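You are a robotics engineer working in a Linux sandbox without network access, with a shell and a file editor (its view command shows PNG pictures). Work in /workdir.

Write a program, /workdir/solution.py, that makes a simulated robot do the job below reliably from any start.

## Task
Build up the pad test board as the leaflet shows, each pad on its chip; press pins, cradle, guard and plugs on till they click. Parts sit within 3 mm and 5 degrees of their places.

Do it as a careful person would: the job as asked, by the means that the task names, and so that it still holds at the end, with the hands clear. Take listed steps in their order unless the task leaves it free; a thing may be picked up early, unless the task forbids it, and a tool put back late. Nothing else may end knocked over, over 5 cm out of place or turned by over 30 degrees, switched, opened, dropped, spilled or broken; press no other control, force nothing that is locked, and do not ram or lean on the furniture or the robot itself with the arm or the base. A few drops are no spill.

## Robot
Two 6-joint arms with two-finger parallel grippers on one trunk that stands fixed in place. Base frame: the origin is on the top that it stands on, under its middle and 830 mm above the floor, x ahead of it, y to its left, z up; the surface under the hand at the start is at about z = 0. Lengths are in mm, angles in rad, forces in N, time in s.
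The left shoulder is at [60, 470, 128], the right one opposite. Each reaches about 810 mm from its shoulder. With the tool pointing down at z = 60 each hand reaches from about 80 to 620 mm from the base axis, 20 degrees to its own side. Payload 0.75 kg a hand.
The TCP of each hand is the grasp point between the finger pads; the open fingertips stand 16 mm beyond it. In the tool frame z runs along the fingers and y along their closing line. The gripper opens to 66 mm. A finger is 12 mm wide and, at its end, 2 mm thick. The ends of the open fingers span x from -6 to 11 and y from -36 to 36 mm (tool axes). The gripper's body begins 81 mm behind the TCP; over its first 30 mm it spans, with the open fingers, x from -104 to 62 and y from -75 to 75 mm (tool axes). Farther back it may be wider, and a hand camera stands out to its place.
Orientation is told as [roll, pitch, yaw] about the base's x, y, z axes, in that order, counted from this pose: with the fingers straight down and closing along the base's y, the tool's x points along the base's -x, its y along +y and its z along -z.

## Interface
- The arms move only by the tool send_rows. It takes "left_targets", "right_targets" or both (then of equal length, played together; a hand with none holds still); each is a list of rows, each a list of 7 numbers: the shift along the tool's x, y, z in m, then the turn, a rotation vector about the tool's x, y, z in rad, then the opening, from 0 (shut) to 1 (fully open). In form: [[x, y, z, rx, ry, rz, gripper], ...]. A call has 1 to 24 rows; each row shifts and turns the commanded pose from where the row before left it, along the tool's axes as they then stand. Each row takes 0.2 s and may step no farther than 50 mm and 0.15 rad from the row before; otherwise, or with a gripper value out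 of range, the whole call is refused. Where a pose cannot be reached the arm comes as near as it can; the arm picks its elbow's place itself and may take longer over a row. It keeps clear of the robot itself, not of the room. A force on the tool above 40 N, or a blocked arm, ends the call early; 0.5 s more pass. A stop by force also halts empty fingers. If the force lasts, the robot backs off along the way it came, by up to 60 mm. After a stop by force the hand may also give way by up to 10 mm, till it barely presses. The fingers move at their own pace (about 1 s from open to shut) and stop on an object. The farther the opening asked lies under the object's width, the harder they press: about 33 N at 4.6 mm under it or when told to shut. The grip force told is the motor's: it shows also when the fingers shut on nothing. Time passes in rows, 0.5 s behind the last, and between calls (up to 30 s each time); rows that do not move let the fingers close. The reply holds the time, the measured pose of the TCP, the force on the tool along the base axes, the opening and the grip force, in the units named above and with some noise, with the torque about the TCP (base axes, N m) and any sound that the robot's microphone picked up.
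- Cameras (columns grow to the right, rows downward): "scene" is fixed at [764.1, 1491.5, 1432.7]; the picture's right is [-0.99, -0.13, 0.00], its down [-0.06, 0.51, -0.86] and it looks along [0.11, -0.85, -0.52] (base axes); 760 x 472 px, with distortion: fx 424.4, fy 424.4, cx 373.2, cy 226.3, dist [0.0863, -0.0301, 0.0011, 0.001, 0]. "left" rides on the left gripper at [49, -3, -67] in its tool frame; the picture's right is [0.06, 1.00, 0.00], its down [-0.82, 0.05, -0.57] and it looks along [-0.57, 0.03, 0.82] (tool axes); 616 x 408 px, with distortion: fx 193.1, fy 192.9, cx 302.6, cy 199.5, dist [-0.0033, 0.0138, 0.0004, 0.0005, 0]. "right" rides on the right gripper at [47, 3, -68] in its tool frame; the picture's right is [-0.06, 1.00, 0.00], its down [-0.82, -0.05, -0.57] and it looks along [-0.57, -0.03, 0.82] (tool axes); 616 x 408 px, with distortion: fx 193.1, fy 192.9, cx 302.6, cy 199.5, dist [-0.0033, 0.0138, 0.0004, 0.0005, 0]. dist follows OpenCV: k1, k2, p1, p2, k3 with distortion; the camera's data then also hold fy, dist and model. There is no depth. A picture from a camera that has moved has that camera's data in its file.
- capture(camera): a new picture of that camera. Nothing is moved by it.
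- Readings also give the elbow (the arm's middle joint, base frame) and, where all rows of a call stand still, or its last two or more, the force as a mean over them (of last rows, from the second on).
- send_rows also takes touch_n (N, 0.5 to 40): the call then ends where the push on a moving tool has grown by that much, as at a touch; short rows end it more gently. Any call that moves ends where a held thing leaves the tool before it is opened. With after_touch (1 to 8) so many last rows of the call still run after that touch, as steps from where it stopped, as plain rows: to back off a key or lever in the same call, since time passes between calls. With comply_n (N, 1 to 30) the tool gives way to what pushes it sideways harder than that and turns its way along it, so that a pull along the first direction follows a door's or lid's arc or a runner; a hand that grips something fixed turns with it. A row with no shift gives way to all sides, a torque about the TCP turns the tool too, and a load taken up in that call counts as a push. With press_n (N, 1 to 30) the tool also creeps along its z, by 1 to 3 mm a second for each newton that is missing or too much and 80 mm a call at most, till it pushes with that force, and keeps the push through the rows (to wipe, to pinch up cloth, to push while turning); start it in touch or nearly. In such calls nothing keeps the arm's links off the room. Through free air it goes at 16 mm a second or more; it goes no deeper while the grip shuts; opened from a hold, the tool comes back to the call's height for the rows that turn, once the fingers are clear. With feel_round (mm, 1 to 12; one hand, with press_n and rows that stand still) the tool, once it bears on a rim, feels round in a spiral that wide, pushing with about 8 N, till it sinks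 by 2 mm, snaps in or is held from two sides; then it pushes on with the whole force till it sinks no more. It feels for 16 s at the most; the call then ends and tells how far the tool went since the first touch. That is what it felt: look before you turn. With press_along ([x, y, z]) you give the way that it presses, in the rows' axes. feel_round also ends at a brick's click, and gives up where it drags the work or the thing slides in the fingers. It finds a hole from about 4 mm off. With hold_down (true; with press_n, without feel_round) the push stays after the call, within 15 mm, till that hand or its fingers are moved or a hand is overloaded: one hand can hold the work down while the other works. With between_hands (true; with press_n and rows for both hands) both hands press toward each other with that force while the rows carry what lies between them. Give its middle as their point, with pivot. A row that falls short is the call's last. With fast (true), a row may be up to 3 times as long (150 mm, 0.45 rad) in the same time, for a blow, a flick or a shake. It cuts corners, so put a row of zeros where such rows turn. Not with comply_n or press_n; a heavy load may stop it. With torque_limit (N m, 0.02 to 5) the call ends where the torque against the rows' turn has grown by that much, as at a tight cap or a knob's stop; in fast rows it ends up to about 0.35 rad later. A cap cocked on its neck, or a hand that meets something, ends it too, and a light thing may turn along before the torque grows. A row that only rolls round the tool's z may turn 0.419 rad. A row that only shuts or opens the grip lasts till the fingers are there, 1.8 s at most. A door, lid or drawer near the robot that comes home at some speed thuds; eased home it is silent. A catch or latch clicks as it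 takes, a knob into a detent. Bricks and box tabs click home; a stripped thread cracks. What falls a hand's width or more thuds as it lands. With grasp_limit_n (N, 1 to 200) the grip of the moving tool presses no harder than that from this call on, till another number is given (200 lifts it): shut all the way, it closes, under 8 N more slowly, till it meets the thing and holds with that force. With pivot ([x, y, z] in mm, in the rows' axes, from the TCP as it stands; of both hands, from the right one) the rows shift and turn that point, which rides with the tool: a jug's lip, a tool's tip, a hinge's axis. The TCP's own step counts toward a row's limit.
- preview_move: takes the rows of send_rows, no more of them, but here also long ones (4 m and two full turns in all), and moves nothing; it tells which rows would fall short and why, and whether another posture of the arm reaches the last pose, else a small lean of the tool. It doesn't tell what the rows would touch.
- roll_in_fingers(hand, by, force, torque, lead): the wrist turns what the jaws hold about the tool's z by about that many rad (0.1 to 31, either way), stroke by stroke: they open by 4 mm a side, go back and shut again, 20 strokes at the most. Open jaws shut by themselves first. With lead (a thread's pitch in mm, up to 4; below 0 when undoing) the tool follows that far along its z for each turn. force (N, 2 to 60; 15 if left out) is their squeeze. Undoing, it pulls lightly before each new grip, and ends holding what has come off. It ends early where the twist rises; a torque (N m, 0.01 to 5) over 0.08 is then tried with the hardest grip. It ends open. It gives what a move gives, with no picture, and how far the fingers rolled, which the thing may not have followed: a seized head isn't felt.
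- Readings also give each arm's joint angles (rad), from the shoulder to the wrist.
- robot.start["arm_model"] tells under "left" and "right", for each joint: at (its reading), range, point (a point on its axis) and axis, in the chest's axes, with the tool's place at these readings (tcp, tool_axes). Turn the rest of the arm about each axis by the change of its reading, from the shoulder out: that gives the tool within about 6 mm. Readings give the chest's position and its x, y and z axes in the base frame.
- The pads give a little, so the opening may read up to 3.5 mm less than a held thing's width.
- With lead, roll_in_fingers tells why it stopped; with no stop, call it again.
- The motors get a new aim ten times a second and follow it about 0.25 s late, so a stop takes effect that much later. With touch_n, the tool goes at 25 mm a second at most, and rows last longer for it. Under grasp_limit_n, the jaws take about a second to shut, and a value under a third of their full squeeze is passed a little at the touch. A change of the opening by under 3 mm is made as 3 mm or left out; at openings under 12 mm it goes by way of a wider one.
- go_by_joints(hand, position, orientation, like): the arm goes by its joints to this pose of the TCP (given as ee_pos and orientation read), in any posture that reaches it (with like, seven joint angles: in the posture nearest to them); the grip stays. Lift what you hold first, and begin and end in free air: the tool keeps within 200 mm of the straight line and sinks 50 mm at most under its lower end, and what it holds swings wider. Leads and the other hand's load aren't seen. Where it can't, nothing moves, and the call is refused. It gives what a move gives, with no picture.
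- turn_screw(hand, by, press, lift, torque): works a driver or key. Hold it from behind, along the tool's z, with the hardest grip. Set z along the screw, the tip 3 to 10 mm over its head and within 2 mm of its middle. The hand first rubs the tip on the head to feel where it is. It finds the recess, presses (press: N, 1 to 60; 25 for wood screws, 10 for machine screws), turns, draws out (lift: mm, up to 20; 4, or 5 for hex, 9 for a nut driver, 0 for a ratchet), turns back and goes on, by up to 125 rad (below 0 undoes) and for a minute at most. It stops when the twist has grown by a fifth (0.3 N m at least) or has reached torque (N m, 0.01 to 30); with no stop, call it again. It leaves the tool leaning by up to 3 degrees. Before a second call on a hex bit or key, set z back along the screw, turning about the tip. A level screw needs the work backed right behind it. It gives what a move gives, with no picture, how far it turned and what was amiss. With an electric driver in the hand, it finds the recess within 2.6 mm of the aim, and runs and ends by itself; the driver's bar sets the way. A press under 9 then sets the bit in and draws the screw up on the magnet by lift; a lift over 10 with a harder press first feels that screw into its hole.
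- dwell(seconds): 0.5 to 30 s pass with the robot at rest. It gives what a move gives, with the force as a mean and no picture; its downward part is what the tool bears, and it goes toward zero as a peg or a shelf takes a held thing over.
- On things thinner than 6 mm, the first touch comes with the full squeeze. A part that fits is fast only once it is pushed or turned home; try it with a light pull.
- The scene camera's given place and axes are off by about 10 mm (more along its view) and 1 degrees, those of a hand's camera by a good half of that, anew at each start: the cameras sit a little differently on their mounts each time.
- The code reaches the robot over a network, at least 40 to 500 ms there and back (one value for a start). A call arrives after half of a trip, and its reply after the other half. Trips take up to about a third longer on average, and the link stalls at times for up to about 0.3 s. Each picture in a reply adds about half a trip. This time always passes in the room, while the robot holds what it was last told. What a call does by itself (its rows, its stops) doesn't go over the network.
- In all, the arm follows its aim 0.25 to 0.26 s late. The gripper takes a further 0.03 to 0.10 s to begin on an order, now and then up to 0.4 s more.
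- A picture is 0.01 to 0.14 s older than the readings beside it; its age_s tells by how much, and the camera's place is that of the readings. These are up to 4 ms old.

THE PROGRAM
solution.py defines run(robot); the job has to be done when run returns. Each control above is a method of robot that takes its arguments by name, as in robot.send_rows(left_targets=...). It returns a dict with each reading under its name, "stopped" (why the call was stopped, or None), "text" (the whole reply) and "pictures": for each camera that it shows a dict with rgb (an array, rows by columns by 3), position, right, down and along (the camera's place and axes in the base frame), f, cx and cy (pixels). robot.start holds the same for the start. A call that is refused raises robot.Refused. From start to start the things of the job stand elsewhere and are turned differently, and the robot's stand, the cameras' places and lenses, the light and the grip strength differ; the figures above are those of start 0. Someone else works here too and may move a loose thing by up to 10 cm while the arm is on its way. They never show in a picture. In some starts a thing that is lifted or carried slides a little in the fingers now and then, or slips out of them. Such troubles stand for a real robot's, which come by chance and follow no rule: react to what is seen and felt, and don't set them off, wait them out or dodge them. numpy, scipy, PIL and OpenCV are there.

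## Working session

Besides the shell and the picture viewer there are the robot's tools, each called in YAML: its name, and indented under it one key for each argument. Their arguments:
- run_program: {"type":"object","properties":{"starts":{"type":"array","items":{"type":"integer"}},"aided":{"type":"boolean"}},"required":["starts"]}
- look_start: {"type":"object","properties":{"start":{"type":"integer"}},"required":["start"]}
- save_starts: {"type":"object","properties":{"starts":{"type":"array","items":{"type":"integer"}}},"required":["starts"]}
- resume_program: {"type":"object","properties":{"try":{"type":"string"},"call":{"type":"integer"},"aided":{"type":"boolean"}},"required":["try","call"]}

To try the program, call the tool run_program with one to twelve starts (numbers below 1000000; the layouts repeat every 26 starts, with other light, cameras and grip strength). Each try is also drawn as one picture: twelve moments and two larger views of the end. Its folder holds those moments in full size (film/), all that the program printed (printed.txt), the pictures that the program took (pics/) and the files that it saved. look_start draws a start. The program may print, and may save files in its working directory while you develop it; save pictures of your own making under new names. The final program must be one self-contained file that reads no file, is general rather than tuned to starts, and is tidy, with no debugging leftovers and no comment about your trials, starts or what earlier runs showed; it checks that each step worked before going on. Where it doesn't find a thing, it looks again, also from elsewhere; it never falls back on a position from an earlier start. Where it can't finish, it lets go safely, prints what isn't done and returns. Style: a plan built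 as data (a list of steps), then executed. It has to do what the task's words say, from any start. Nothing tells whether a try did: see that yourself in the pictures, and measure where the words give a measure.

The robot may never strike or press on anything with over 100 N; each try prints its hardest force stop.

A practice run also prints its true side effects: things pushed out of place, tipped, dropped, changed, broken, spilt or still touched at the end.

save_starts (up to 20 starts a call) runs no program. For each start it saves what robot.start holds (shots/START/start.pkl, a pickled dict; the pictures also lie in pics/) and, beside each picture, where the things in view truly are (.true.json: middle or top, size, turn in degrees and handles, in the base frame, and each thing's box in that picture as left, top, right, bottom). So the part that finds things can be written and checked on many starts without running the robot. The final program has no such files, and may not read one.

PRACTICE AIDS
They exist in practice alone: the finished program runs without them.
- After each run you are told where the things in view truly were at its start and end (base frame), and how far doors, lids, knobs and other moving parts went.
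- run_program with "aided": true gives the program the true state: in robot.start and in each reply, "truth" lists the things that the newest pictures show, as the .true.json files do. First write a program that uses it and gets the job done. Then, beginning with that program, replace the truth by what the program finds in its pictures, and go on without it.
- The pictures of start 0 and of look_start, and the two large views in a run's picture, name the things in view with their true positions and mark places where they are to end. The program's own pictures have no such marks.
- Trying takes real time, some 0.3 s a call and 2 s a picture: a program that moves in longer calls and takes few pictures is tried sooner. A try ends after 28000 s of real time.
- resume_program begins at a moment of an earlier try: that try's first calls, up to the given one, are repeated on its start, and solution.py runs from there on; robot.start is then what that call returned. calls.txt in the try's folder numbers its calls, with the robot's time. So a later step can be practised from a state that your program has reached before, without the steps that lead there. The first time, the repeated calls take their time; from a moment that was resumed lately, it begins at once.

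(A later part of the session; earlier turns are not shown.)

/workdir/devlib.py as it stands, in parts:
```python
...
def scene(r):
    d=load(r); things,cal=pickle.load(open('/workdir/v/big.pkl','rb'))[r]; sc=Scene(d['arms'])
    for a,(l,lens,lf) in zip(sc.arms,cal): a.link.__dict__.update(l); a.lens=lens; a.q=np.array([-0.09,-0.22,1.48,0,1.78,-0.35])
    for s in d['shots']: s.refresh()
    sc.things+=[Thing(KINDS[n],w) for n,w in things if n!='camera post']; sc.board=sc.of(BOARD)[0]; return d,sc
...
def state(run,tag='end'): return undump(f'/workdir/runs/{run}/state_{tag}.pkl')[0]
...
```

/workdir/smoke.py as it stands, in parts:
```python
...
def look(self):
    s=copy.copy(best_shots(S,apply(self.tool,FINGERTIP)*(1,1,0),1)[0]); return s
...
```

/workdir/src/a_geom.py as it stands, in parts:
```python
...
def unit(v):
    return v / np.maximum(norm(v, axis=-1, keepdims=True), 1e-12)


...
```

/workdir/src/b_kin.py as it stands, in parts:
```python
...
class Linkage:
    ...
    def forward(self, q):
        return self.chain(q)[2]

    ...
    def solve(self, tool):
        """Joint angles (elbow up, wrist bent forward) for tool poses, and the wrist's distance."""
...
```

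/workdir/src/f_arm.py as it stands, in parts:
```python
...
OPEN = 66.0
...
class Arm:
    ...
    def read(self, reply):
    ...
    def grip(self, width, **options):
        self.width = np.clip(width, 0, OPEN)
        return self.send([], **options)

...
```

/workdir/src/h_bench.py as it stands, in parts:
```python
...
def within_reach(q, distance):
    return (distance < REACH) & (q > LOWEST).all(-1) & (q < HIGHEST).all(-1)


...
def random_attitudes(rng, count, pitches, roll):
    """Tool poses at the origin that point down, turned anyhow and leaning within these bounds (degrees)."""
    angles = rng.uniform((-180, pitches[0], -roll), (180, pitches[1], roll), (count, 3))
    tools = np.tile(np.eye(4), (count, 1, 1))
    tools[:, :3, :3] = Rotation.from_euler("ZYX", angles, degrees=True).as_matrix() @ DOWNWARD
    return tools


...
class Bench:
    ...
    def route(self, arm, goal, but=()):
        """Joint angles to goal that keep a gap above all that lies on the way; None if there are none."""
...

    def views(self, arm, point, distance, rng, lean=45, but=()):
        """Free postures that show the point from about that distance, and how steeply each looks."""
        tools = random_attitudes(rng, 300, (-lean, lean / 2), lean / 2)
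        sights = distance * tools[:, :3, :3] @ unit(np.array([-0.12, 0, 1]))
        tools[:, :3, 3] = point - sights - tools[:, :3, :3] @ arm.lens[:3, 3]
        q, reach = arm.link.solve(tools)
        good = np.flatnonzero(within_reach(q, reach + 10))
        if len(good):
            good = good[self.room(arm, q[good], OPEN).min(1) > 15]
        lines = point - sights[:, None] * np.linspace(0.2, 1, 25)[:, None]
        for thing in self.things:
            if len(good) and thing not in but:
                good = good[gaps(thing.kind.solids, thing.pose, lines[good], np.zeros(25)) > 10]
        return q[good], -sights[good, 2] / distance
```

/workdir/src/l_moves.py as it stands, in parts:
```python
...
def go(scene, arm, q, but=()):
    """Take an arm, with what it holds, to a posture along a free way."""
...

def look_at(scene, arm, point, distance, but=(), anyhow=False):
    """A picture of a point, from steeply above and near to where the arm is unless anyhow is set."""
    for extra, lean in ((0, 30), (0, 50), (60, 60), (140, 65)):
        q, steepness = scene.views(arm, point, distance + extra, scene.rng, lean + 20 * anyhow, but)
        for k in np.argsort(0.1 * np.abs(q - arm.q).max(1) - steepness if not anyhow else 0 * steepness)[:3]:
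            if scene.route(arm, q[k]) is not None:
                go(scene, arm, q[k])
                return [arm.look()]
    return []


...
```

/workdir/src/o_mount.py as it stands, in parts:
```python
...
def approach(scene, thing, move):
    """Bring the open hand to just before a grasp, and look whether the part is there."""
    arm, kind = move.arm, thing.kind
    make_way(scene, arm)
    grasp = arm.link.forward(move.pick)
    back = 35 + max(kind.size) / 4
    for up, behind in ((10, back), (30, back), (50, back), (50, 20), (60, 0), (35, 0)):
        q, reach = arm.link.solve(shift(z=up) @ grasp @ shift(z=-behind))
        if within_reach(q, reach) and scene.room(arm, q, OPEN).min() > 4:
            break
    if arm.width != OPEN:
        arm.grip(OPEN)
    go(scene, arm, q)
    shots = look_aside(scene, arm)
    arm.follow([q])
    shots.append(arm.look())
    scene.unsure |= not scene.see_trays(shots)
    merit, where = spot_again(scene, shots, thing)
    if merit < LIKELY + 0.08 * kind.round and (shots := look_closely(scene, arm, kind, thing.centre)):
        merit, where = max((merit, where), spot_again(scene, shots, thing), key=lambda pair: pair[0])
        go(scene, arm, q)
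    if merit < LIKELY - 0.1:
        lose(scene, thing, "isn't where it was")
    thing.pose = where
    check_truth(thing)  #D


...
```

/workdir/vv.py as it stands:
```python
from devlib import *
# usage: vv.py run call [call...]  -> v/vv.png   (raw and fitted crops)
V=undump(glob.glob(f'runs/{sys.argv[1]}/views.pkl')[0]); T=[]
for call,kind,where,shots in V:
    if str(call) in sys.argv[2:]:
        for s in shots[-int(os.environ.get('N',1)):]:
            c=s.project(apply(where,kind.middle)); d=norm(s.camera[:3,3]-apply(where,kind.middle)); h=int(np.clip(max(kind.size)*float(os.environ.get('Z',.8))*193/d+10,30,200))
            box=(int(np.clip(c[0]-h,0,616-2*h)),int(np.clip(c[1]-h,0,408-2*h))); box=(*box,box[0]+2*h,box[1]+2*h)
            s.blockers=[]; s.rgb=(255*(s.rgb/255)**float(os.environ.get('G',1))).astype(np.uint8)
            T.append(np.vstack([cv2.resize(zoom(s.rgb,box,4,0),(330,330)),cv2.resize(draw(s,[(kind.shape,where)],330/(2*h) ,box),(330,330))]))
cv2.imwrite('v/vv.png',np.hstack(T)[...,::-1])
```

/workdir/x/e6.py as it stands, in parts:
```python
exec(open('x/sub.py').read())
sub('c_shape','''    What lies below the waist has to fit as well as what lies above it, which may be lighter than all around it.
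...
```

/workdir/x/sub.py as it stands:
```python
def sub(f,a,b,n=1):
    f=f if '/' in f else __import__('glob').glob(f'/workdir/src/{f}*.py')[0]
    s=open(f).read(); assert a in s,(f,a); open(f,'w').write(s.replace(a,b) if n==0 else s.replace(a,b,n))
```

View /workdir/v/a.png

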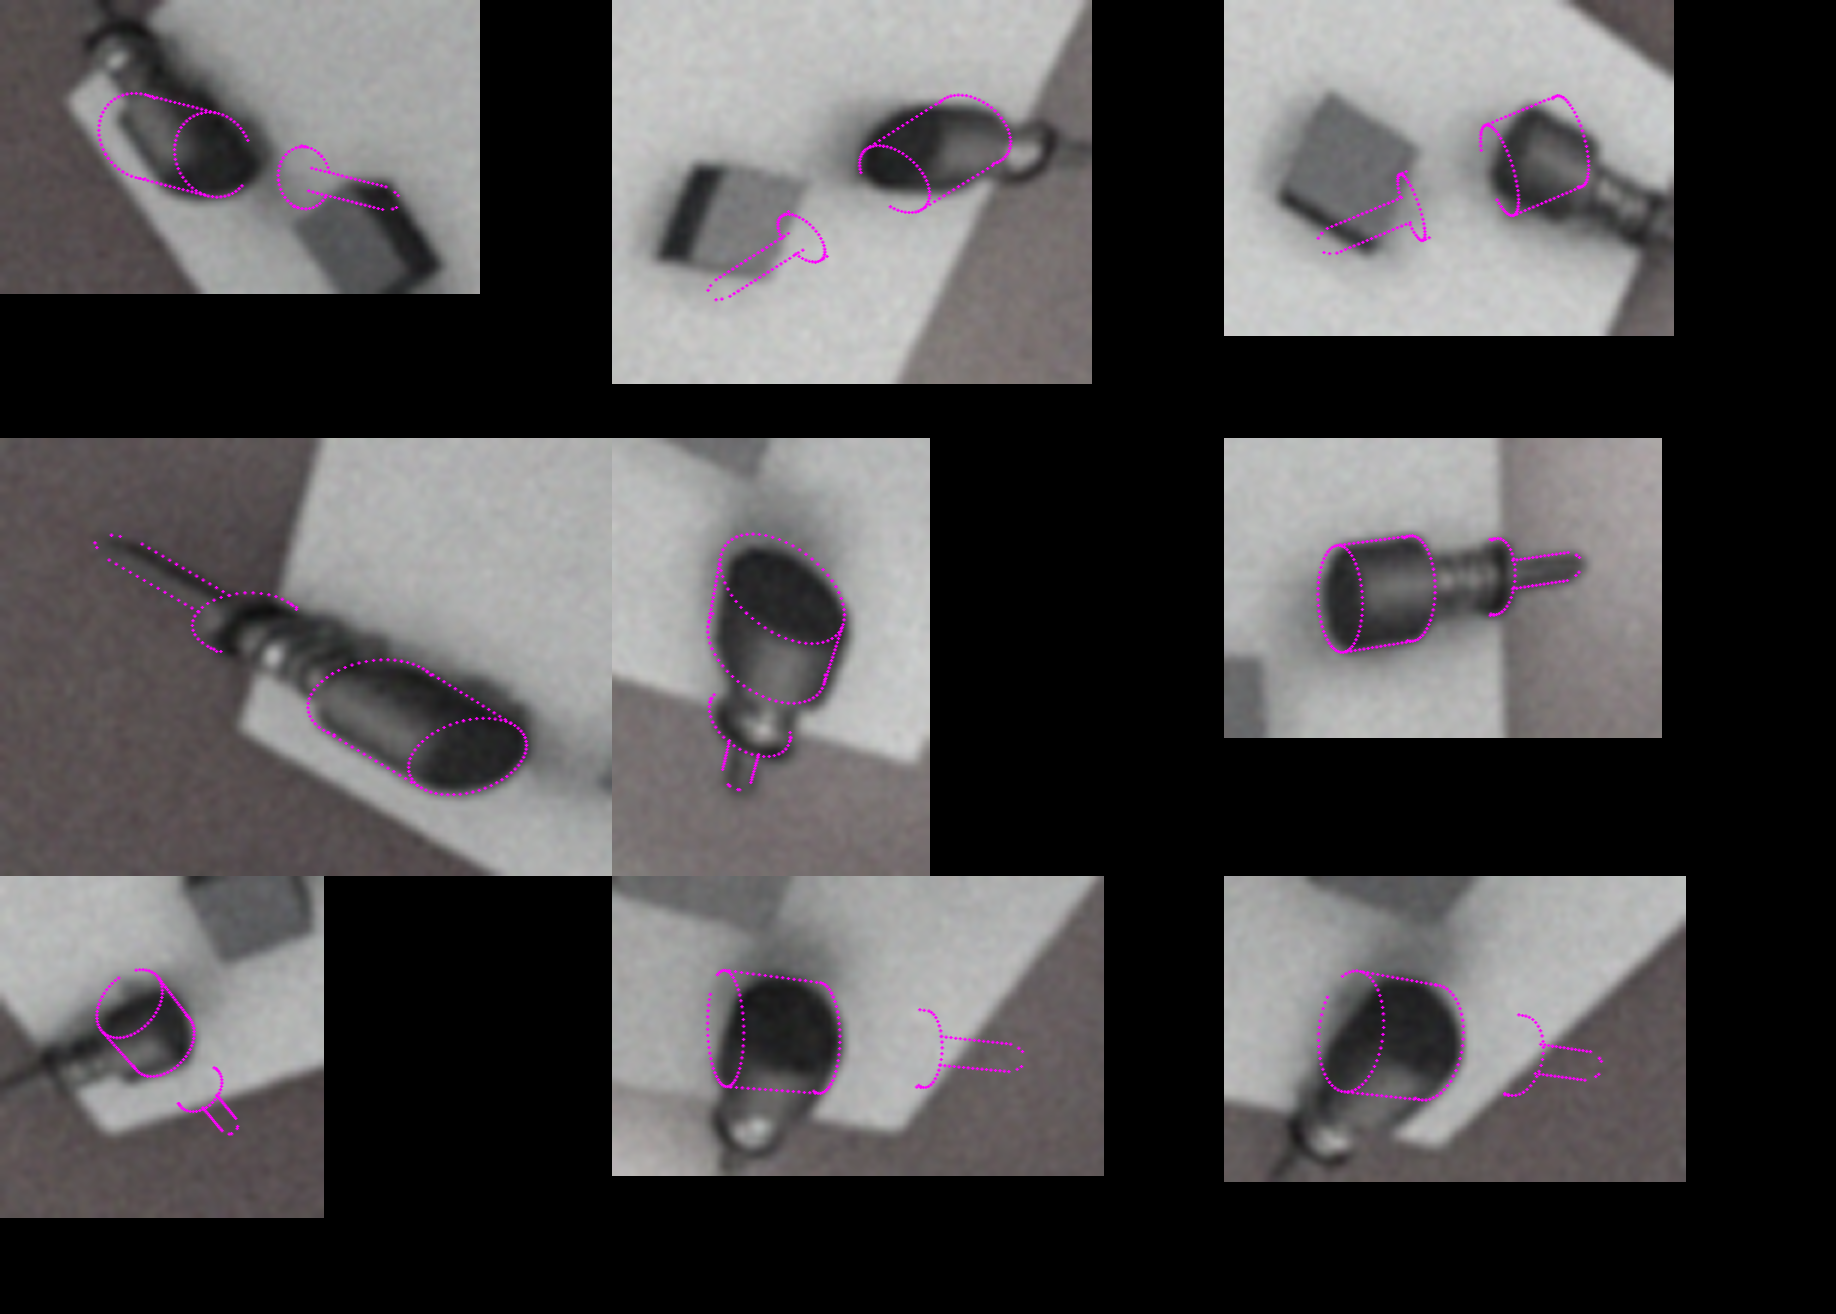

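```bash
cd /workdir && sed -n '/== \[16\]/,/== \[\]/p' runs/052_start2630/printed.txt | cut -c1-170 | head -60; grep -n "^#13[3-4][0-9]" runs/052_start2630/trace.txt | head -24 | cut -c1-200; python vv.py 052_start2630 1317 | tail -2
```

```text
== [16] press the white plug in call 1307 t=2046
  #1309 move white plug Move left 9.10 False
  #1317 approach white plug [0.65 0.07]
  #1317 then Move 9.95 False
  #1332 at 4.71 [2.76 0.88 -3.96] 23.22 26.99 [6.6 -0.2 2.9]
press the white plug in: the fingers catch on something beside the white plug
  #1336 move white plug Move left 9.92 False
  #1345 approach white plug [0.59 0.06 0]
  #1345 then Move 8.25 False
  #1362 at 4.54 [3.19 0.52 -3.42] 31.88 28.27 [21 1 5.4]
press the white plug in: the fingers catch on something beside the white plug
  #1366 move white plug Move left 8.28 False
  #1375 approach white plug [0.36 0.04 0]
  #1381 approach white plug [0.65 0]
  #1382 then Move 9.26 False
  #1391 at 4.10 [-1.64 -1.41 -3.51] 26.66 28.91 [27 2.4 3.3]
press the white plug in: the fingers catch on something beside the white plug
  #1395 move white plug Move left 9.88 False
  #1404 approach white plug [0.05 0 0 0]
  #1410 approach white plug [0.47 0.08 0.06]
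  #1411 then Move 9.61 False
  #1427 at 4.83 [-4.28 0.04 -3.05] 40.94 25.81 [24 3.3 4.3]
press the white plug in: the fingers catch on something beside the white plug
  #1431 move white plug Move left 9.24 False
  #1440 approach white plug [0.61 0]
  #1440 then Move 8.22 False
  #1457 at 4.52 [2.59 -0.12 -3.91] 21.53 29.10 [-2.6 0.2 3.7]
press the white plug in: the fingers catch on something beside the white plug
  #1461 move white plug Move left 7.77 False
  #1470 approach white plug [0.54 0.09 0.06 0]
  #1470 then Move 8.33 False
  #1487 at 4.42 [3.69 -0 -2.89] 43.70 26.05 [3.8 0.7 1.9]
press the white plug in: the fingers catch on something beside the white plug
  #1491 move white plug Move left 8.46 False
  #1500 approach white plug [0.59 0.07 0]
  #1500 then Move 8.46 False
  #1517 at 4.48 [2.98 0.21 -3.5] 34.87 27.19 [23 4.5 5]
press the white plug in: the fingers catch on something beside the white plug
  #1521 move white plug Move left 8.49 False
  #1530 approach white plug [0.07 0.05 0 0]
  #1536 approach white plug [0.53 0.15 0.06 0.05]
  #1537 move white plug Move left inf True
press the white plug in: the white plug can't be grasped
  #1554 white plug [0.56 0.42 0.4 0.34 0.32]
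  #1560  closer 0.58
  #1566  closer 0.13
  #1572  closer 0.26
  #1578  closer 0.21
  #1584  closer 0.16
  #1586 move white plug Move left 10.13 False
  #1594 approach white plug [0.61 0.06 0.02 0]
  #1594 then Move 9.97 False
  #1611 at 4.95 [3.93 0.89 -3.07] 42.56 27.59 [1.2 -1.6 3.7]
press the white plug in: the fingers catch on something beside the white plug
  #1615 move white plug Move left 9.47 False
  #1624 approach white plug [0.19 0.08 0 0]
  #1630 approach white plug [0.57 0.07 0.06 0.06]
  #1631 then Move 10.79 False
  #1648 at 5.19 [-3.27 -0.12 -4.24] 38.51 27.75 [16 5.2 5.8]
press the white plug in: the fingers catch on something beside the white plug
489:#1330 settle [1.3 -0.34 4.35] [0.3 0.39 -0.44] [2.9 28 -0.77 -4.44 3.61 -1.2] [-14 -0.2 10]
490:#1331 settle [1.4 -0.34 4.25] [0.3 0.39 -0.44] [1.49 28 0.65 -3.26 4.05 -5.85] [18 2.6 16]
491:#1347 settle [1.66 1.87 31] [-0.06 -0.46 0.25] [5.36 4.62 26 2.39 -20 0.04] [-22 -1.3 0.1]
492:#1348 settle [5.98 2.35 27] [-0.55 1.01 0.1] [2.7 1.35 23 7.79 -11 -8.3] [5.2 0.8 4.2]
493:#1349 settle [2.58 -0.61 19] [0.1 0.85 0.6] [2.74 0.3 10 -1.16 -6.2 2.58] [6.6 1.1 4.3]
```

```bash
cd /workdir && sed -n 476,506p runs/052_start2630/trace.txt | cut -c1-200; cat vv.py
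```

```text
#1296 lower [1.7 1 0.55] [0.15 0.35 -1.15] 16.21 [5.5 -4.2 14]
#1297 lower [1.8 1.67 -0.45] [-0.21 -0.05 -0.87] 19.55 [-2.3 13 22]
#1319 settle [-0.87 1.47 31] [0.1 -0.28 0.11] [1.75 19 -2.34 -1.4 1.96 2.1] [-28 -1.9 -2.2]
#1320 settle [-0.51 -0.35 17] [-0.19 0.09 0.2] [1.9 11 4.49 0.27 -3.3 -1.61] [-11 -1.1 -0.4]
#1321 settle [-0.36 -0.32 4.8] [-0.29 -0.19 0.31] [-3.43 23 5.74 4.31 -3.41 -1.78] [4.6 1.4 7.2]
#1322 settle [-0.2 -0.05 4.36] [0.04 -0.18 -0.01] [0.57 15 6.08 -4.52 -7.01 -2.25] [7.8 2.6 7.1]
#1323 settle [0.24 0.11 4.22] [0.29 -0.06 -0.07] [3.51 8.15 7.71 -6.23 -7.33 -4.05] [20 2.6 9.5]
#1324 settle [0.24 0.11 4.32] [0.29 -0.06 -0.07] [2.71 4.97 8.02 -1.18 -7.56 -5.95] [15 2.5 5.9]
#1325 settle [0.35 -0.09 4.45] [0.21 0.46 0.15] [2.5 12 -0.92 -1.9 0.07 -0.78] [-0.5 1.3 4.8]
#1326 settle [0.64 -0.1 4.46] [0.3 0.4 0.07] [1.9 28 -1.61 -2.33 -2.74 3.74] [-14 1.1 8.1]
#1327 settle [1.34 -0.29 4.41] [0.49 0.62 -0.26] [1.61 30 -8.07 -5.08 7.42 0.39] [8.3 3.2 12]
#1328 settle [1.4 -0.19 4.24] [0.64 0.67 -0.52] [3.96 29 -8.06 -7.85 6.61 4.05] [6.5 2.9 13]
#1329 settle [1.31 -0.37 4.39] [0.45 0.44 -0.41] [3.16 29 -5.04 -5.67 5.39 1.99] [-20 -0.8 7.8]
#1330 settle [1.3 -0.34 4.35] [0.3 0.39 -0.44] [2.9 28 -0.77 -4.44 3.61 -1.2] [-14 -0.2 10]
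#1331 settle [1.4 -0.34 4.25] [0.3 0.39 -0.44] [1.49 28 0.65 -3.26 4.05 -5.85] [18 2.6 16]
#1347 settle [1.66 1.87 31] [-0.06 -0.46 0.25] [5.36 4.62 26 2.39 -20 0.04] [-22 -1.3 0.1]
#1348 settle [5.98 2.35 27] [-0.55 1.01 0.1] [2.7 1.35 23 7.79 -11 -8.3] [5.2 0.8 4.2]
#1349 settle [2.58 -0.61 19] [0.1 0.85 0.6] [2.74 0.3 10 -1.16 -6.2 2.58] [6.6 1.1 4.3]
#1350 settle [0.99 -0.04 4.14] [0.39 -0.38 -0.21] [2.33 18 9.83 -3.42 -4.53 -0.06] [9.1 1.6 10]
#1351 settle [1.07 -0.11 4.07] [0.73 0.03 0.01] [3.85 12 4.13 -13 -3.41 -2.87] [7.6 2 9.2]
#1352 settle [1.05 -0.2 4.15] [0.61 0.02 0.07] [3.61 7.57 6.45 -6.24 -5.61 -2.34] [-8.4 -0.4 6.2]
#1353 settle [1.13 -0.28 4.28] [0.47 0.5 0.27] [1.17 9.25 2.85 -3.82 -1.07 -2.14] [16 2.7 9.1]
#1354 settle [1.18 -0.06 4.27] [0.39 0.66 -0.46] [3.19 13 -1.44 -7.14 2.77 4.85] [16 3.8 8.9]
#1355 settle [1.14 -0.28 4.38] [0.11 0.36 -0.1] [0 28 -3.5 -1 4.34 -3.15] [-16 -0.2 7.3]
#1356 settle [1.18 -0.31 4.27] [0.2 0.11 -0.04] [0.42 26 6.19 -3.03 -0.21 -5.27] [-19 -1 9]
#1357 settle [1.29 -0.29 4.35] [0.03 0.21 0.02] [-0.55 16 7.38 1.31 -5.03 -5.1] [-4.7 -0.1 8.1]
#1358 settle [1.27 -0.19 4.22] [0.26 0.41 -0.16] [0.92 13 3.68 -6.01 -2.04 -1.61] [15 2.9 11]
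#1359 settle [1.28 -0.18 4.22] [0.26 0.41 -0.22] [0.46 8.12 7.37 -1.13 -5.14 -4.73] [16 3.4 9.8]
#1360 settle [1.28 -0.28 4.22] [0.26 0.41 -0.22] [0.1 4.91 7.72 -0.66 -5.48 -4.66] [16 2.5 9.2]
#1384 settle [1.56 3.77 31] [-0.09 -0.03 -0.31] [1.75 18 2.35 1.4 -1.96 2.1] [5.4 1.6 5.4]
#1385 settle [-1.85 -0.03 13] [-0.03 -0.51 -0.08] [2.04 11 -1.86 2.33 -1.38 -3.61] [12 1 3.2]
from devlib import *
# usage: vv.py run call [call...]  -> v/vv.png   (raw and fitted crops)
V=undump(glob.glob(f'runs/{sys.argv[1]}/views.pkl')[0]); T=[]
for call,kind,where,shots in V:
    if str(call) in sys.argv[2:]:
        for s in shots[-int(os.environ.get('N',1)):]:
            c=s.project(apply(where,kind.middle)); d=norm(s.camera[:3,3]-apply(where,kind.middle)); h=int(np.clip(max(kind.size)*float(os.environ.get('Z',.8))*193/d+10,30,200))
            box=(int(np.clip(c[0]-h,0,616-2*h)),int(np.clip(c[1]-h,0,408-2*h))); box=(*box,box[0]+2*h,box[1]+2*h)
            s.blockers=[]; s.rgb=(255*(s.rgb/255)**float(os.environ.get('G',1))).astype(np.uint8)
            T.append(np.vstack([cv2.resize(zoom(s.rgb,box,4,0),(330,330)),cv2.resize(draw(s,[(kind.shape,where)],330/(2*h) ,box),(330,330))]))
cv2.imwrite('v/vv.png',np.hstack(T)[...,::-1])
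```

View /workdir/v/vv.png

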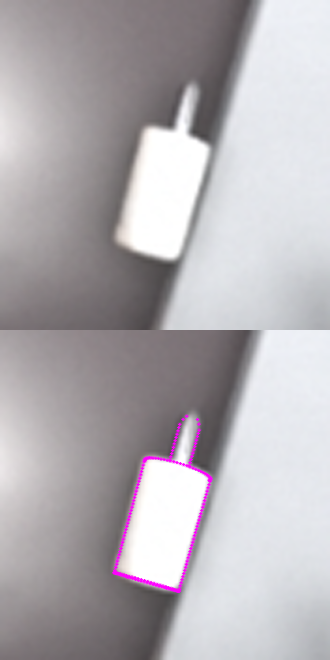

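```bash
cd /workdir && cp -r src old/src_1110 && cat > /tmp/e1.py <<'EOF'
exec(open('x/sub.py').read())
sub('h_bench','''    def views(self, arm, point, distance, rng, lean=45, but=()):
        """Free postures that show the point from about that distance, and how steeply each looks."""
        tools = random_attitudes(rng, 300, (-lean, lean / 2), lean / 2)
        sights = distance * tools[:, :3, :3] @ unit(np.array([-0.12, 0, 1]))
        tools[:, :3, 3] = point - sights - tools[:, :3, :3] @ arm.lens[:3, 3]
        q, reach = arm.link.solve(tools)
        good = np.flatnonzero(within_reach(q, reach + 10))
        if len(good):
''','''    def views(self, arm, point, distance, rng, but=(), anyhow=False):
        """Free postures that show the point from that distance, over the open fingers or between them.

        Those that look steeply down and are near to where the arm is come first, unless anyhow is set."""
        tools = random_attitudes(rng, 2000, (-50, 25) if anyhow else (-60, 60), 25)
        back = rng.choice([0.12] if anyhow else [0.12, 0.12, 0.5, 0.9], len(tools))
        sights = distance * unit(tools[:, :3, 2] - back[:, None] * tools[:, :3, 0])
        tools[:, :3, 3] = point - sights - tools[:, :3, :3] @ arm.lens[:3, 3]
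        q, reach = arm.link.solve(tools)
        costs = np.hypot(np.arccos(-sights[:, 2] / distance), 0.25) + 0.2 * back + 0.1 * np.abs(q - arm.q).max(1)
        good = np.flatnonzero(within_reach(q, reach + 10) & (sights[:, 2] < -0.4 * distance))
        good = good[:100] if anyhow else good[np.argsort(costs[good])[:100]]
        if len(good):
''')
sub('h_bench','return q[good], -sights[good, 2] / distance','return q[good]')
sub('l_moves','''    """A picture of a point, from steeply above and near to where the arm is unless anyhow is set."""
    for extra, lean in ((0, 30), (0, 50), (60, 60), (140, 65)):
        q, steepness = scene.views(arm, point, distance + extra, scene.rng, lean + 20 * anyhow, but)
        for k in np.argsort(0.1 * np.abs(q - arm.q).max(1) - steepness if not anyhow else 0 * steepness)[:3]:
            if scene.route(arm, q[k]) is not None:
                go(scene, arm, q[k])
                return [arm.look()]
    return []
''','''    """A picture of a point, from that distance or as near to it as may be."""
    open_hand(arm)
    for extra in (0, 25, 70, 140):
        for q in scene.views(arm, point, distance + extra, scene.rng, but, anyhow)[:3]:
            if scene.route(arm, q) is not None:
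                go(scene, arm, q)
                return [arm.look()]
    return []
''')
sub('l_moves','''def look_at(''','''def open_hand(arm):
    if arm.width != OPEN and not arm.load:
        arm.grip(OPEN)


def look_at(''')
sub('o_mount','''    if arm.width != OPEN:
        arm.grip(OPEN)
    go(scene, arm, q)
    shots = look_aside''','''    open_hand(arm)
    go(scene, arm, q)
    shots = look_aside''')
EOF
python /tmp/e1.py; grep -n "views(" src/*.py; cat > t59.py <<'EOF'
from devlib import *
import time
sc=state('052_start2627',10)
arm=sc.arms[1]
for P in ([803,-321,14],[740,-300,14],[650,-300,14],[500,-300,8],[300,-200,8],[860,-350,5]):
    P=np.array(P,float)
    for d in (120,145,200):
        t=time.time(); q=sc.views(arm,P,d,sc.rng); t=time.time()-t
        if len(q):
            C=(arm.link.forward(q[:3])@arm.lens)[:,:3,3]; print(P,d,len(q),np.degrees(np.arccos((C-P)[:,2]/d)).round(),q[0],round(t,2))
        else: print(P,d,0)
EOF
python t59.py
```

```text
src/h_bench.py:174:    def views(self, arm, point, distance, rng, but=(), anyhow=False):
src/l_moves.py:53:        for q in scene.views(arm, point, distance + extra, scene.rng, but, anyhow)[:3]:
[ 803. -321.   14.] 120 8 [61. 65. 60.] [ 0.14  0.98  0.78  0.47  0.46 -0.35] 0.02
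[ 803. -321.   14.] 145 35 [30. 18. 27.] [ 0.23  0.92  0.79  0.03  0.76 -2.82] 0.02
[ 803. -321.   14.] 200 86 [28. 18. 31.] [ 0.29  0.78  0.87 -0.17  0.86 -2.82] 0.03
[ 740. -300.   14.] 120 37 [10. 19.  4.] [ 0.34  0.97  0.7  -0.27  0.89 -2.84] 0.04
[ 740. -300.   14.] 145 78 [19. 22.  9.] [ 0.3   0.83  0.83 -0.05  0.99 -2.67] 0.04
[ 740. -300.   14.] 200 95 [11. 19. 21.] [ 0.26  0.79  0.79 -0.01  0.91 -2.86] 0.03
[ 650. -300.   14.] 120 74 [2. 4. 4.] [ 0.35  0.8   0.87 -0.05  1.29 -2.54] 0.04
[ 650. -300.   14.] 145 95 [ 7.  8. 11.] [ 0.39  0.7   1.01 -0.13  1.19 -2.36] 0.04
[ 650. -300.   14.] 200 100 [ 6. 10. 10.] [ 0.4   0.73  0.75 -0.15  1.47 -2.75] 0.03
[ 500. -300.    8.] 120 41 [2. 4. 8.] [ 0.5   0.41  1.57 -0.11  1.05 -1.75] 0.06
[ 500. -300.    8.] 145 83 [4. 3. 4.] [ 0.42  0.26  1.73  0.    0.96 -2.64] 0.05
[ 500. -300.    8.] 200 100 [3. 2. 3.] [ 0.42  0.19  1.64 -0.01  1.12 -2.67] 0.04
[ 300. -200.    8.] 120 100 [3. 5. 5.] [ 1.    0.13  2.   -0.09  0.96 -1.74] 0.04
[ 300. -200.    8.] 145 100 [4. 5. 6.] [ 0.96  0.02  2.04 -0.04  0.98 -2.14] 0.04
[ 300. -200.    8.] 200 100 [1. 4. 6.] [ 0.99 -0.1   2.   -0.1   1.11 -2.4 ] 0.04
[ 860. -350.    5.] 120 0
[ 860. -350.    5.] 145 0
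[ 860. -350.    5.] 200 23 [35. 31. 43.] [ 0.23  0.92  0.72 -0.18  0.75 -2.85] 0.01
```

```bash
cd /workdir && cat > /tmp/e2.py <<'EOF'
exec(open('x/sub.py').read())
sub('h_bench','''        """Free postures that show the point from that distance, over the open fingers or between them.

        Those that look steeply down and are near to where the arm is come first, unless anyhow is set."""
        tools = random_attitudes(rng, 2000, (-50, 25) if anyhow else (-60, 60), 25)
        back = rng.choice([0.12] if anyhow else [0.12, 0.12, 0.5, 0.9], len(tools))
        sights = distance * unit(tools[:, :3, 2] - back[:, None] * tools[:, :3, 0])
        tools[:, :3, 3] = point - sights - tools[:, :3, :3] @ arm.lens[:3, 3]
        q, reach = arm.link.solve(tools)
        costs = np.hypot(np.arccos(-sights[:, 2] / distance), 0.25) + 0.2 * back + 0.1 * np.abs(q - arm.q).max(1)
        good = np.flatnonzero(within_reach(q, reach + 10) & (sights[:, 2] < -0.4 * distance))
        good = good[:100] if anyhow else good[np.argsort(costs[good])[:100]]
''','''        """Free postures that show the point, over the open fingers or between them, from that distance or more.

        The best come first: those that look from near and, unless anyhow is set, steeply and with little way to go."""
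        tools = random_attitudes(rng, 5000, (-50, 25) if anyhow else (-60, 60), 25)
        back, extra = rng.choice([0.12, 0.12, 0.5, 0.9], len(tools)), 140 * rng.random(len(tools)) ** 3
        sights = unit(tools[:, :3, 2] - back[:, None] * tools[:, :3, 0])
        slant, sights = np.arccos(-sights[:, 2]), sights * (distance + extra[:, None])
        tools[:, :3, 3] = point - sights - tools[:, :3, :3] @ arm.lens[:3, 3]
        q, reach = arm.link.solve(tools)
        costs = extra / distance + 0.25 * back + (np.hypot(slant, 0.3) + 0.1 * np.abs(q - arm.q).max(1)) * (not anyhow)
        good = np.flatnonzero(within_reach(q, reach + 10) & (slant < 1.15))
        good = good[np.argsort(costs[good])[:400]]
''')
sub('l_moves','''    for extra in (0, 25, 70, 140):
        for q in scene.views(arm, point, distance + extra, scene.rng, but, anyhow)[:3]:
            if scene.route(arm, q) is not None:
                go(scene, arm, q)
                return [arm.look()]
    return []
''','''    for q in scene.views(arm, point, distance, scene.rng, but, anyhow)[:8]:
        if scene.route(arm, q) is not None:
            go(scene, arm, q)
            return [arm.look()]
    return []
''')
EOF
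python /tmp/e2.py; sed -i 's/np.degrees(np.arccos((C-P)\[:,2\]\/d)).round()/np.degrees(np.arccos((C-P)[:,2]\/norm(C-P,axis=1))).round(),norm(C-P,axis=1).round()/' t59.py; python t59.py; cat t54.py p8.py | head -80
```

```text
[ 803. -321.   14.] 120 89 [31. 33. 39.] [153. 157. 142.] [ 0.26  0.93  0.72 -0.06  0.81 -2.33] 0.08
[ 803. -321.   14.] 145 135 [32. 33. 35.] [145. 149. 145.] [ 0.31  0.95  0.72 -0.22  0.79 -2.19] 0.08
[ 803. -321.   14.] 200 238 [26. 21. 30.] [200. 200. 201.] [ 0.27  0.86  0.69 -0.09  0.99 -2.66] 0.1
[ 740. -300.   14.] 120 291 [20. 22. 24.] [123. 120. 120.] [ 0.29  0.89  0.8   0.02  0.97 -2.54] 0.17
[ 740. -300.   14.] 145 335 [ 9. 22. 25.] [145. 145. 146.] [ 0.33  0.91  0.72 -0.23  0.9  -2.59] 0.16
[ 740. -300.   14.] 200 362 [23. 24. 17.] [201. 203. 200.] [ 0.4   0.73  0.89 -0.28  1.04 -2.16] 0.15
[ 650. -300.   14.] 120 315 [6. 6. 7.] [120. 120. 120.] [ 0.42  0.82  0.87 -0.19  1.28 -2.28] 0.18
[ 650. -300.   14.] 145 356 [ 8.  9. 10.] [146. 145. 146.] [ 0.31  0.72  0.94  0.05  1.26 -2.57] 0.17
[ 650. -300.   14.] 200 391 [10. 11. 12.] [200. 200. 200.] [ 0.26  0.63  0.93  0.1   1.33 -2.79] 0.14
[ 500. -300.    8.] 120 222 [ 4. 12.  7.] [122. 120. 122.] [ 0.45  0.29  1.77 -0.1   0.91 -2.92] 0.24
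[ 500. -300.    8.] 145 328 [1. 3. 5.] [145. 145. 145.] [ 0.49  0.35  1.58 -0.09  1.11 -2.08] 0.2
[ 500. -300.    8.] 200 400 [2. 4. 6.] [200. 201. 200.] [ 0.5   0.25  1.55 -0.11  1.19 -2.17] 0.14
[ 300. -200.    8.] 120 388 [1. 5. 6.] [120. 120. 120.] [ 1.01  0.2   1.91 -0.12  1.03 -1.25] 0.18
[ 300. -200.    8.] 145 400 [3. 3. 4.] [145. 145. 145.] [ 1.01 -0.04  2.13 -0.13  0.88 -2.17] 0.18
[ 300. -200.    8.] 200 398 [4. 3. 4.] [200. 200. 200.] [ 0.89 -0.13  2.03  0.01  1.09 -2.69] 0.17
[ 860. -350.    5.] 120 14 [45. 62. 37.] [184. 186. 240.] [-0.01  0.98  0.81  0.76  0.66  2.22] 0.02
[ 860. -350.    5.] 145 38 [36. 45. 66.] [202. 208. 145.] [ 0.27  0.89  0.94 -0.79  0.31 -2.41] 0.03
[ 860. -350.    5.] 200 111 [36. 31. 31.] [205. 201. 212.] [ 0.2   0.9   0.74 -0.06  0.73 -2.55] 0.05
from devlib import *
from multiprocessing import Pool
import re,sys
cv2.setNumThreads(1)
_s=open('p8.py').read(); exec(_s[_s.index('def stock_shots'):_s.index('ZS=')])
def one(run):
    n=int(run.split('start')[1]); sc=state(run,'3' if os.path.exists(f'runs/{run}/state_3.pkl') else 'end'); truth=load(layout(n))['truth']
    S=stock_shots(run,sc); sc.calibrate(S,(3,)); out=''
    sc.things=[t for t in sc.things if not t.kind.round]
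    plans=[PlanView(S,g.centre[:2]-270,g.centre[:2]+270,2,sc) for g in sc.of(SINK_TRAY,FAN_TRAY,BOARD)]
    for kind,name in((RED_PLUG,'sensor plug'),(ORANGE_PLUG,'sensor plug'),(PIN,'push pin'),(WHITE_PLUG,'sensor plug')):
        t0=time.time(); m=STOCK[kind]; T=[t for t in truth if t['name']==name]
        hints=distinct([e for p in plans for e in p.suggest(kind,sc.things,16,20) if sc.level(apply(e[1],kind.head),-6)<BOARD.ground],[kind.middle],20,2*m+8)+[(0,w) for w in sc.likely_places(kind)]
        found=[]
        for i,(_,w) in enumerate(hints):
            p=apply(w,kind.middle); found+=[(a+i*1e-6,b) for a,b in sc.recognise(best_shots(S,p),kind,p,6)]
        F=distinct(found,[kind.head],.8*kind.width,m+4); txt=[]
        for a,w in F:
            c=apply(w,kind.middle); t=min(T,key=lambda t:norm(c-t['centre'])); d=norm((c-t['centre'])[:2])
            txt.append(f"{a:.2f}"+(f"*({d:.0f},{np.arccos(w[2,2].clip(-1,1))/DEG:.0f}/{t.get('tilt',0)})" if d<12 else ''))
        for a,w in F[:m]: sc.things.append(Thing(kind,w))
        out+=f"{run} {kind.name} {time.time()-t0:.0f}s "+' '.join(txt)+'\n'
    return out
if __name__=='__main__':
    print(''.join(Pool(2).map(one,[os.path.basename(r) for r in sorted(glob.glob('runs/049_*')+glob.glob('runs/050_*'))],1)))
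# dataset of rod candidates (comb shots of full runs + close views of the 018/019 data)
from devlib import *
from multiprocessing import Pool
import re
cv2.setNumThreads(1)
def stock_shots(run,sc):
    txt=open(f'runs/{run}/printed.txt').read(); a=int(re.search(r'== \[2\].* call (\d+)',txt)[1]); m=re.search(r'== \[3\].* call (\d+)',txt); b=int(m[1]) if m else 9999
    caps=[int(l.split()[0]) for l in open(f'runs/{run}/calls.txt') if l.split()[-1]=='capture']
    P=[f for f in run_pics(run) if int(os.path.basename(f).split('_')[0])>0]; assert len(P)==len(caps),(len(P),len(caps))
    return [pic_shot(sc,f) for c,f in zip(caps,P) if a<c<=b]
def layout(n): return [r for r in ALL if int(r.split('start')[1])%26==n%26][0]
ZS=np.arange(-8,50,.6); XS=np.arange(-16,16.1,.8)
def strip(s,w):
    ax=w[:3,2]; c=apply(w,(0,0,20)); side=unit(np.cross(ax,s.camera[:3,3]-c)); X=apply(w,np.outer(ZS,UP))[:,None]+XS[None,:,None]*side
    px=s.project(X); return s.sample(s.smooth,px).astype(np.uint8),s.shows(px),norm(s.camera[:3,3]-c),abs(unit(s.camera[:3,3]-c)@ax)
def cands(sc,S,kind,point,reach,T,off,src):
    out=[]; R=reach+max(kind.size)/2+8
    plan=PlanView(sc.screen(S),point[:2]-R,point[:2]+R,1+max(kind.size)/120,sc)
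    G=[g for _,g in plan.suggest(kind,sc.things,10,9,15)]+[w for w in sc.rack_places(kind) if norm(w[:2,3]-point[:2])<R]
    for g in G:
        f=sc.fit_part(S,kind,g); c=apply(f.pose,kind.middle); t=min(T,key=lambda t:norm(c-off(c)-t['centre']))
        out.append(dict(src=src,kind=kind.name,merit=sc.merit(S,kind,f),paint=paint_seen(S,kind,f.pose),score=f.score,count=f.count,pose=f.pose,err=c-off(c)-t['centre'],t=t,strips=[strip(s,f.pose) for s in S]))
    return out
def comb_run(run):
    n=int(run.split('start')[1]); sc=state(run,'3' if os.path.exists(f'runs/{run}/state_3.pkl') else 'end'); truth=load(layout(n))['truth']
    S=stock_shots(run,sc); sc.calibrate(S,(3,)); out=[]
    big=[t for t in sc.things if t.kind.holds and not t.kind.round]; TC=np.array([t['centre'] for t in truth])
    E=np.array([t.centre-TC[norm(TC-t.centre,axis=1).argmin()] for t in big]); Cs=np.array([t.centre for t in big])
    def off(c): w=1/(norm(Cs-c,axis=1)+40)**3*(norm(E,axis=1)<12); return w@E/w.sum()
    sc.things=[t for t in sc.things if not t.kind.round]
    plans=[PlanView(S,g.centre[:2]-270,g.centre[:2]+270,2,sc) for g in sc.of(SINK_TRAY,FAN_TRAY,BOARD)]
    for kind,name in((PIN,'push pin'),(WHITE_PLUG,'sensor plug')):
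        hints=distinct([e for p in plans for e in p.suggest(kind,sc.things,16,20)],[kind.middle],20,16 if kind is PIN else 8)+[(0,w) for w in sc.rack_places(kind)]
        T=[t for t in truth if t['name']==name]
        print(run,kind.name,'hint rank of truth',[(next((i for i,(_,w) in enumerate(hints) if norm(apply(w,kind.middle)-t['centre'])<22),None),t['tilt'] if 'tilt' in t else 0) for t in T],flush=True)
        for _,w in hints:
            p=apply(w,kind.middle); out+=cands(sc,best_shots(S,p),kind,p,6,T,off,(run,'comb'))
    return out
def close_run(r):
    d,sc=scene(r); out=[]; A=d['shots']
    for name,kind in(('push pin',PIN),('sensor plug',WHITE_PLUG)):
        for i,s in enumerate(A):
            if s.tag==name:
                S=[s]+([A[i+1]] if i+1<len(A) and A[i+1].tag==name+' 2' else []); out+=cands(sc,S,kind,s.at,30,true(d,name),lambda c:0,(r,'close',i))
    return out
def one(r): return comb_run(r) if r.startswith('04') else close_run(r)
if __name__=='__main__':
    R=[os.path.basename(r) for r in sorted(glob.glob('runs/049_*'))]+ALL
    pickle.dump(sum(Pool(2).map(one,R,1),[]),open('v/rods.pkl','wb'))
```

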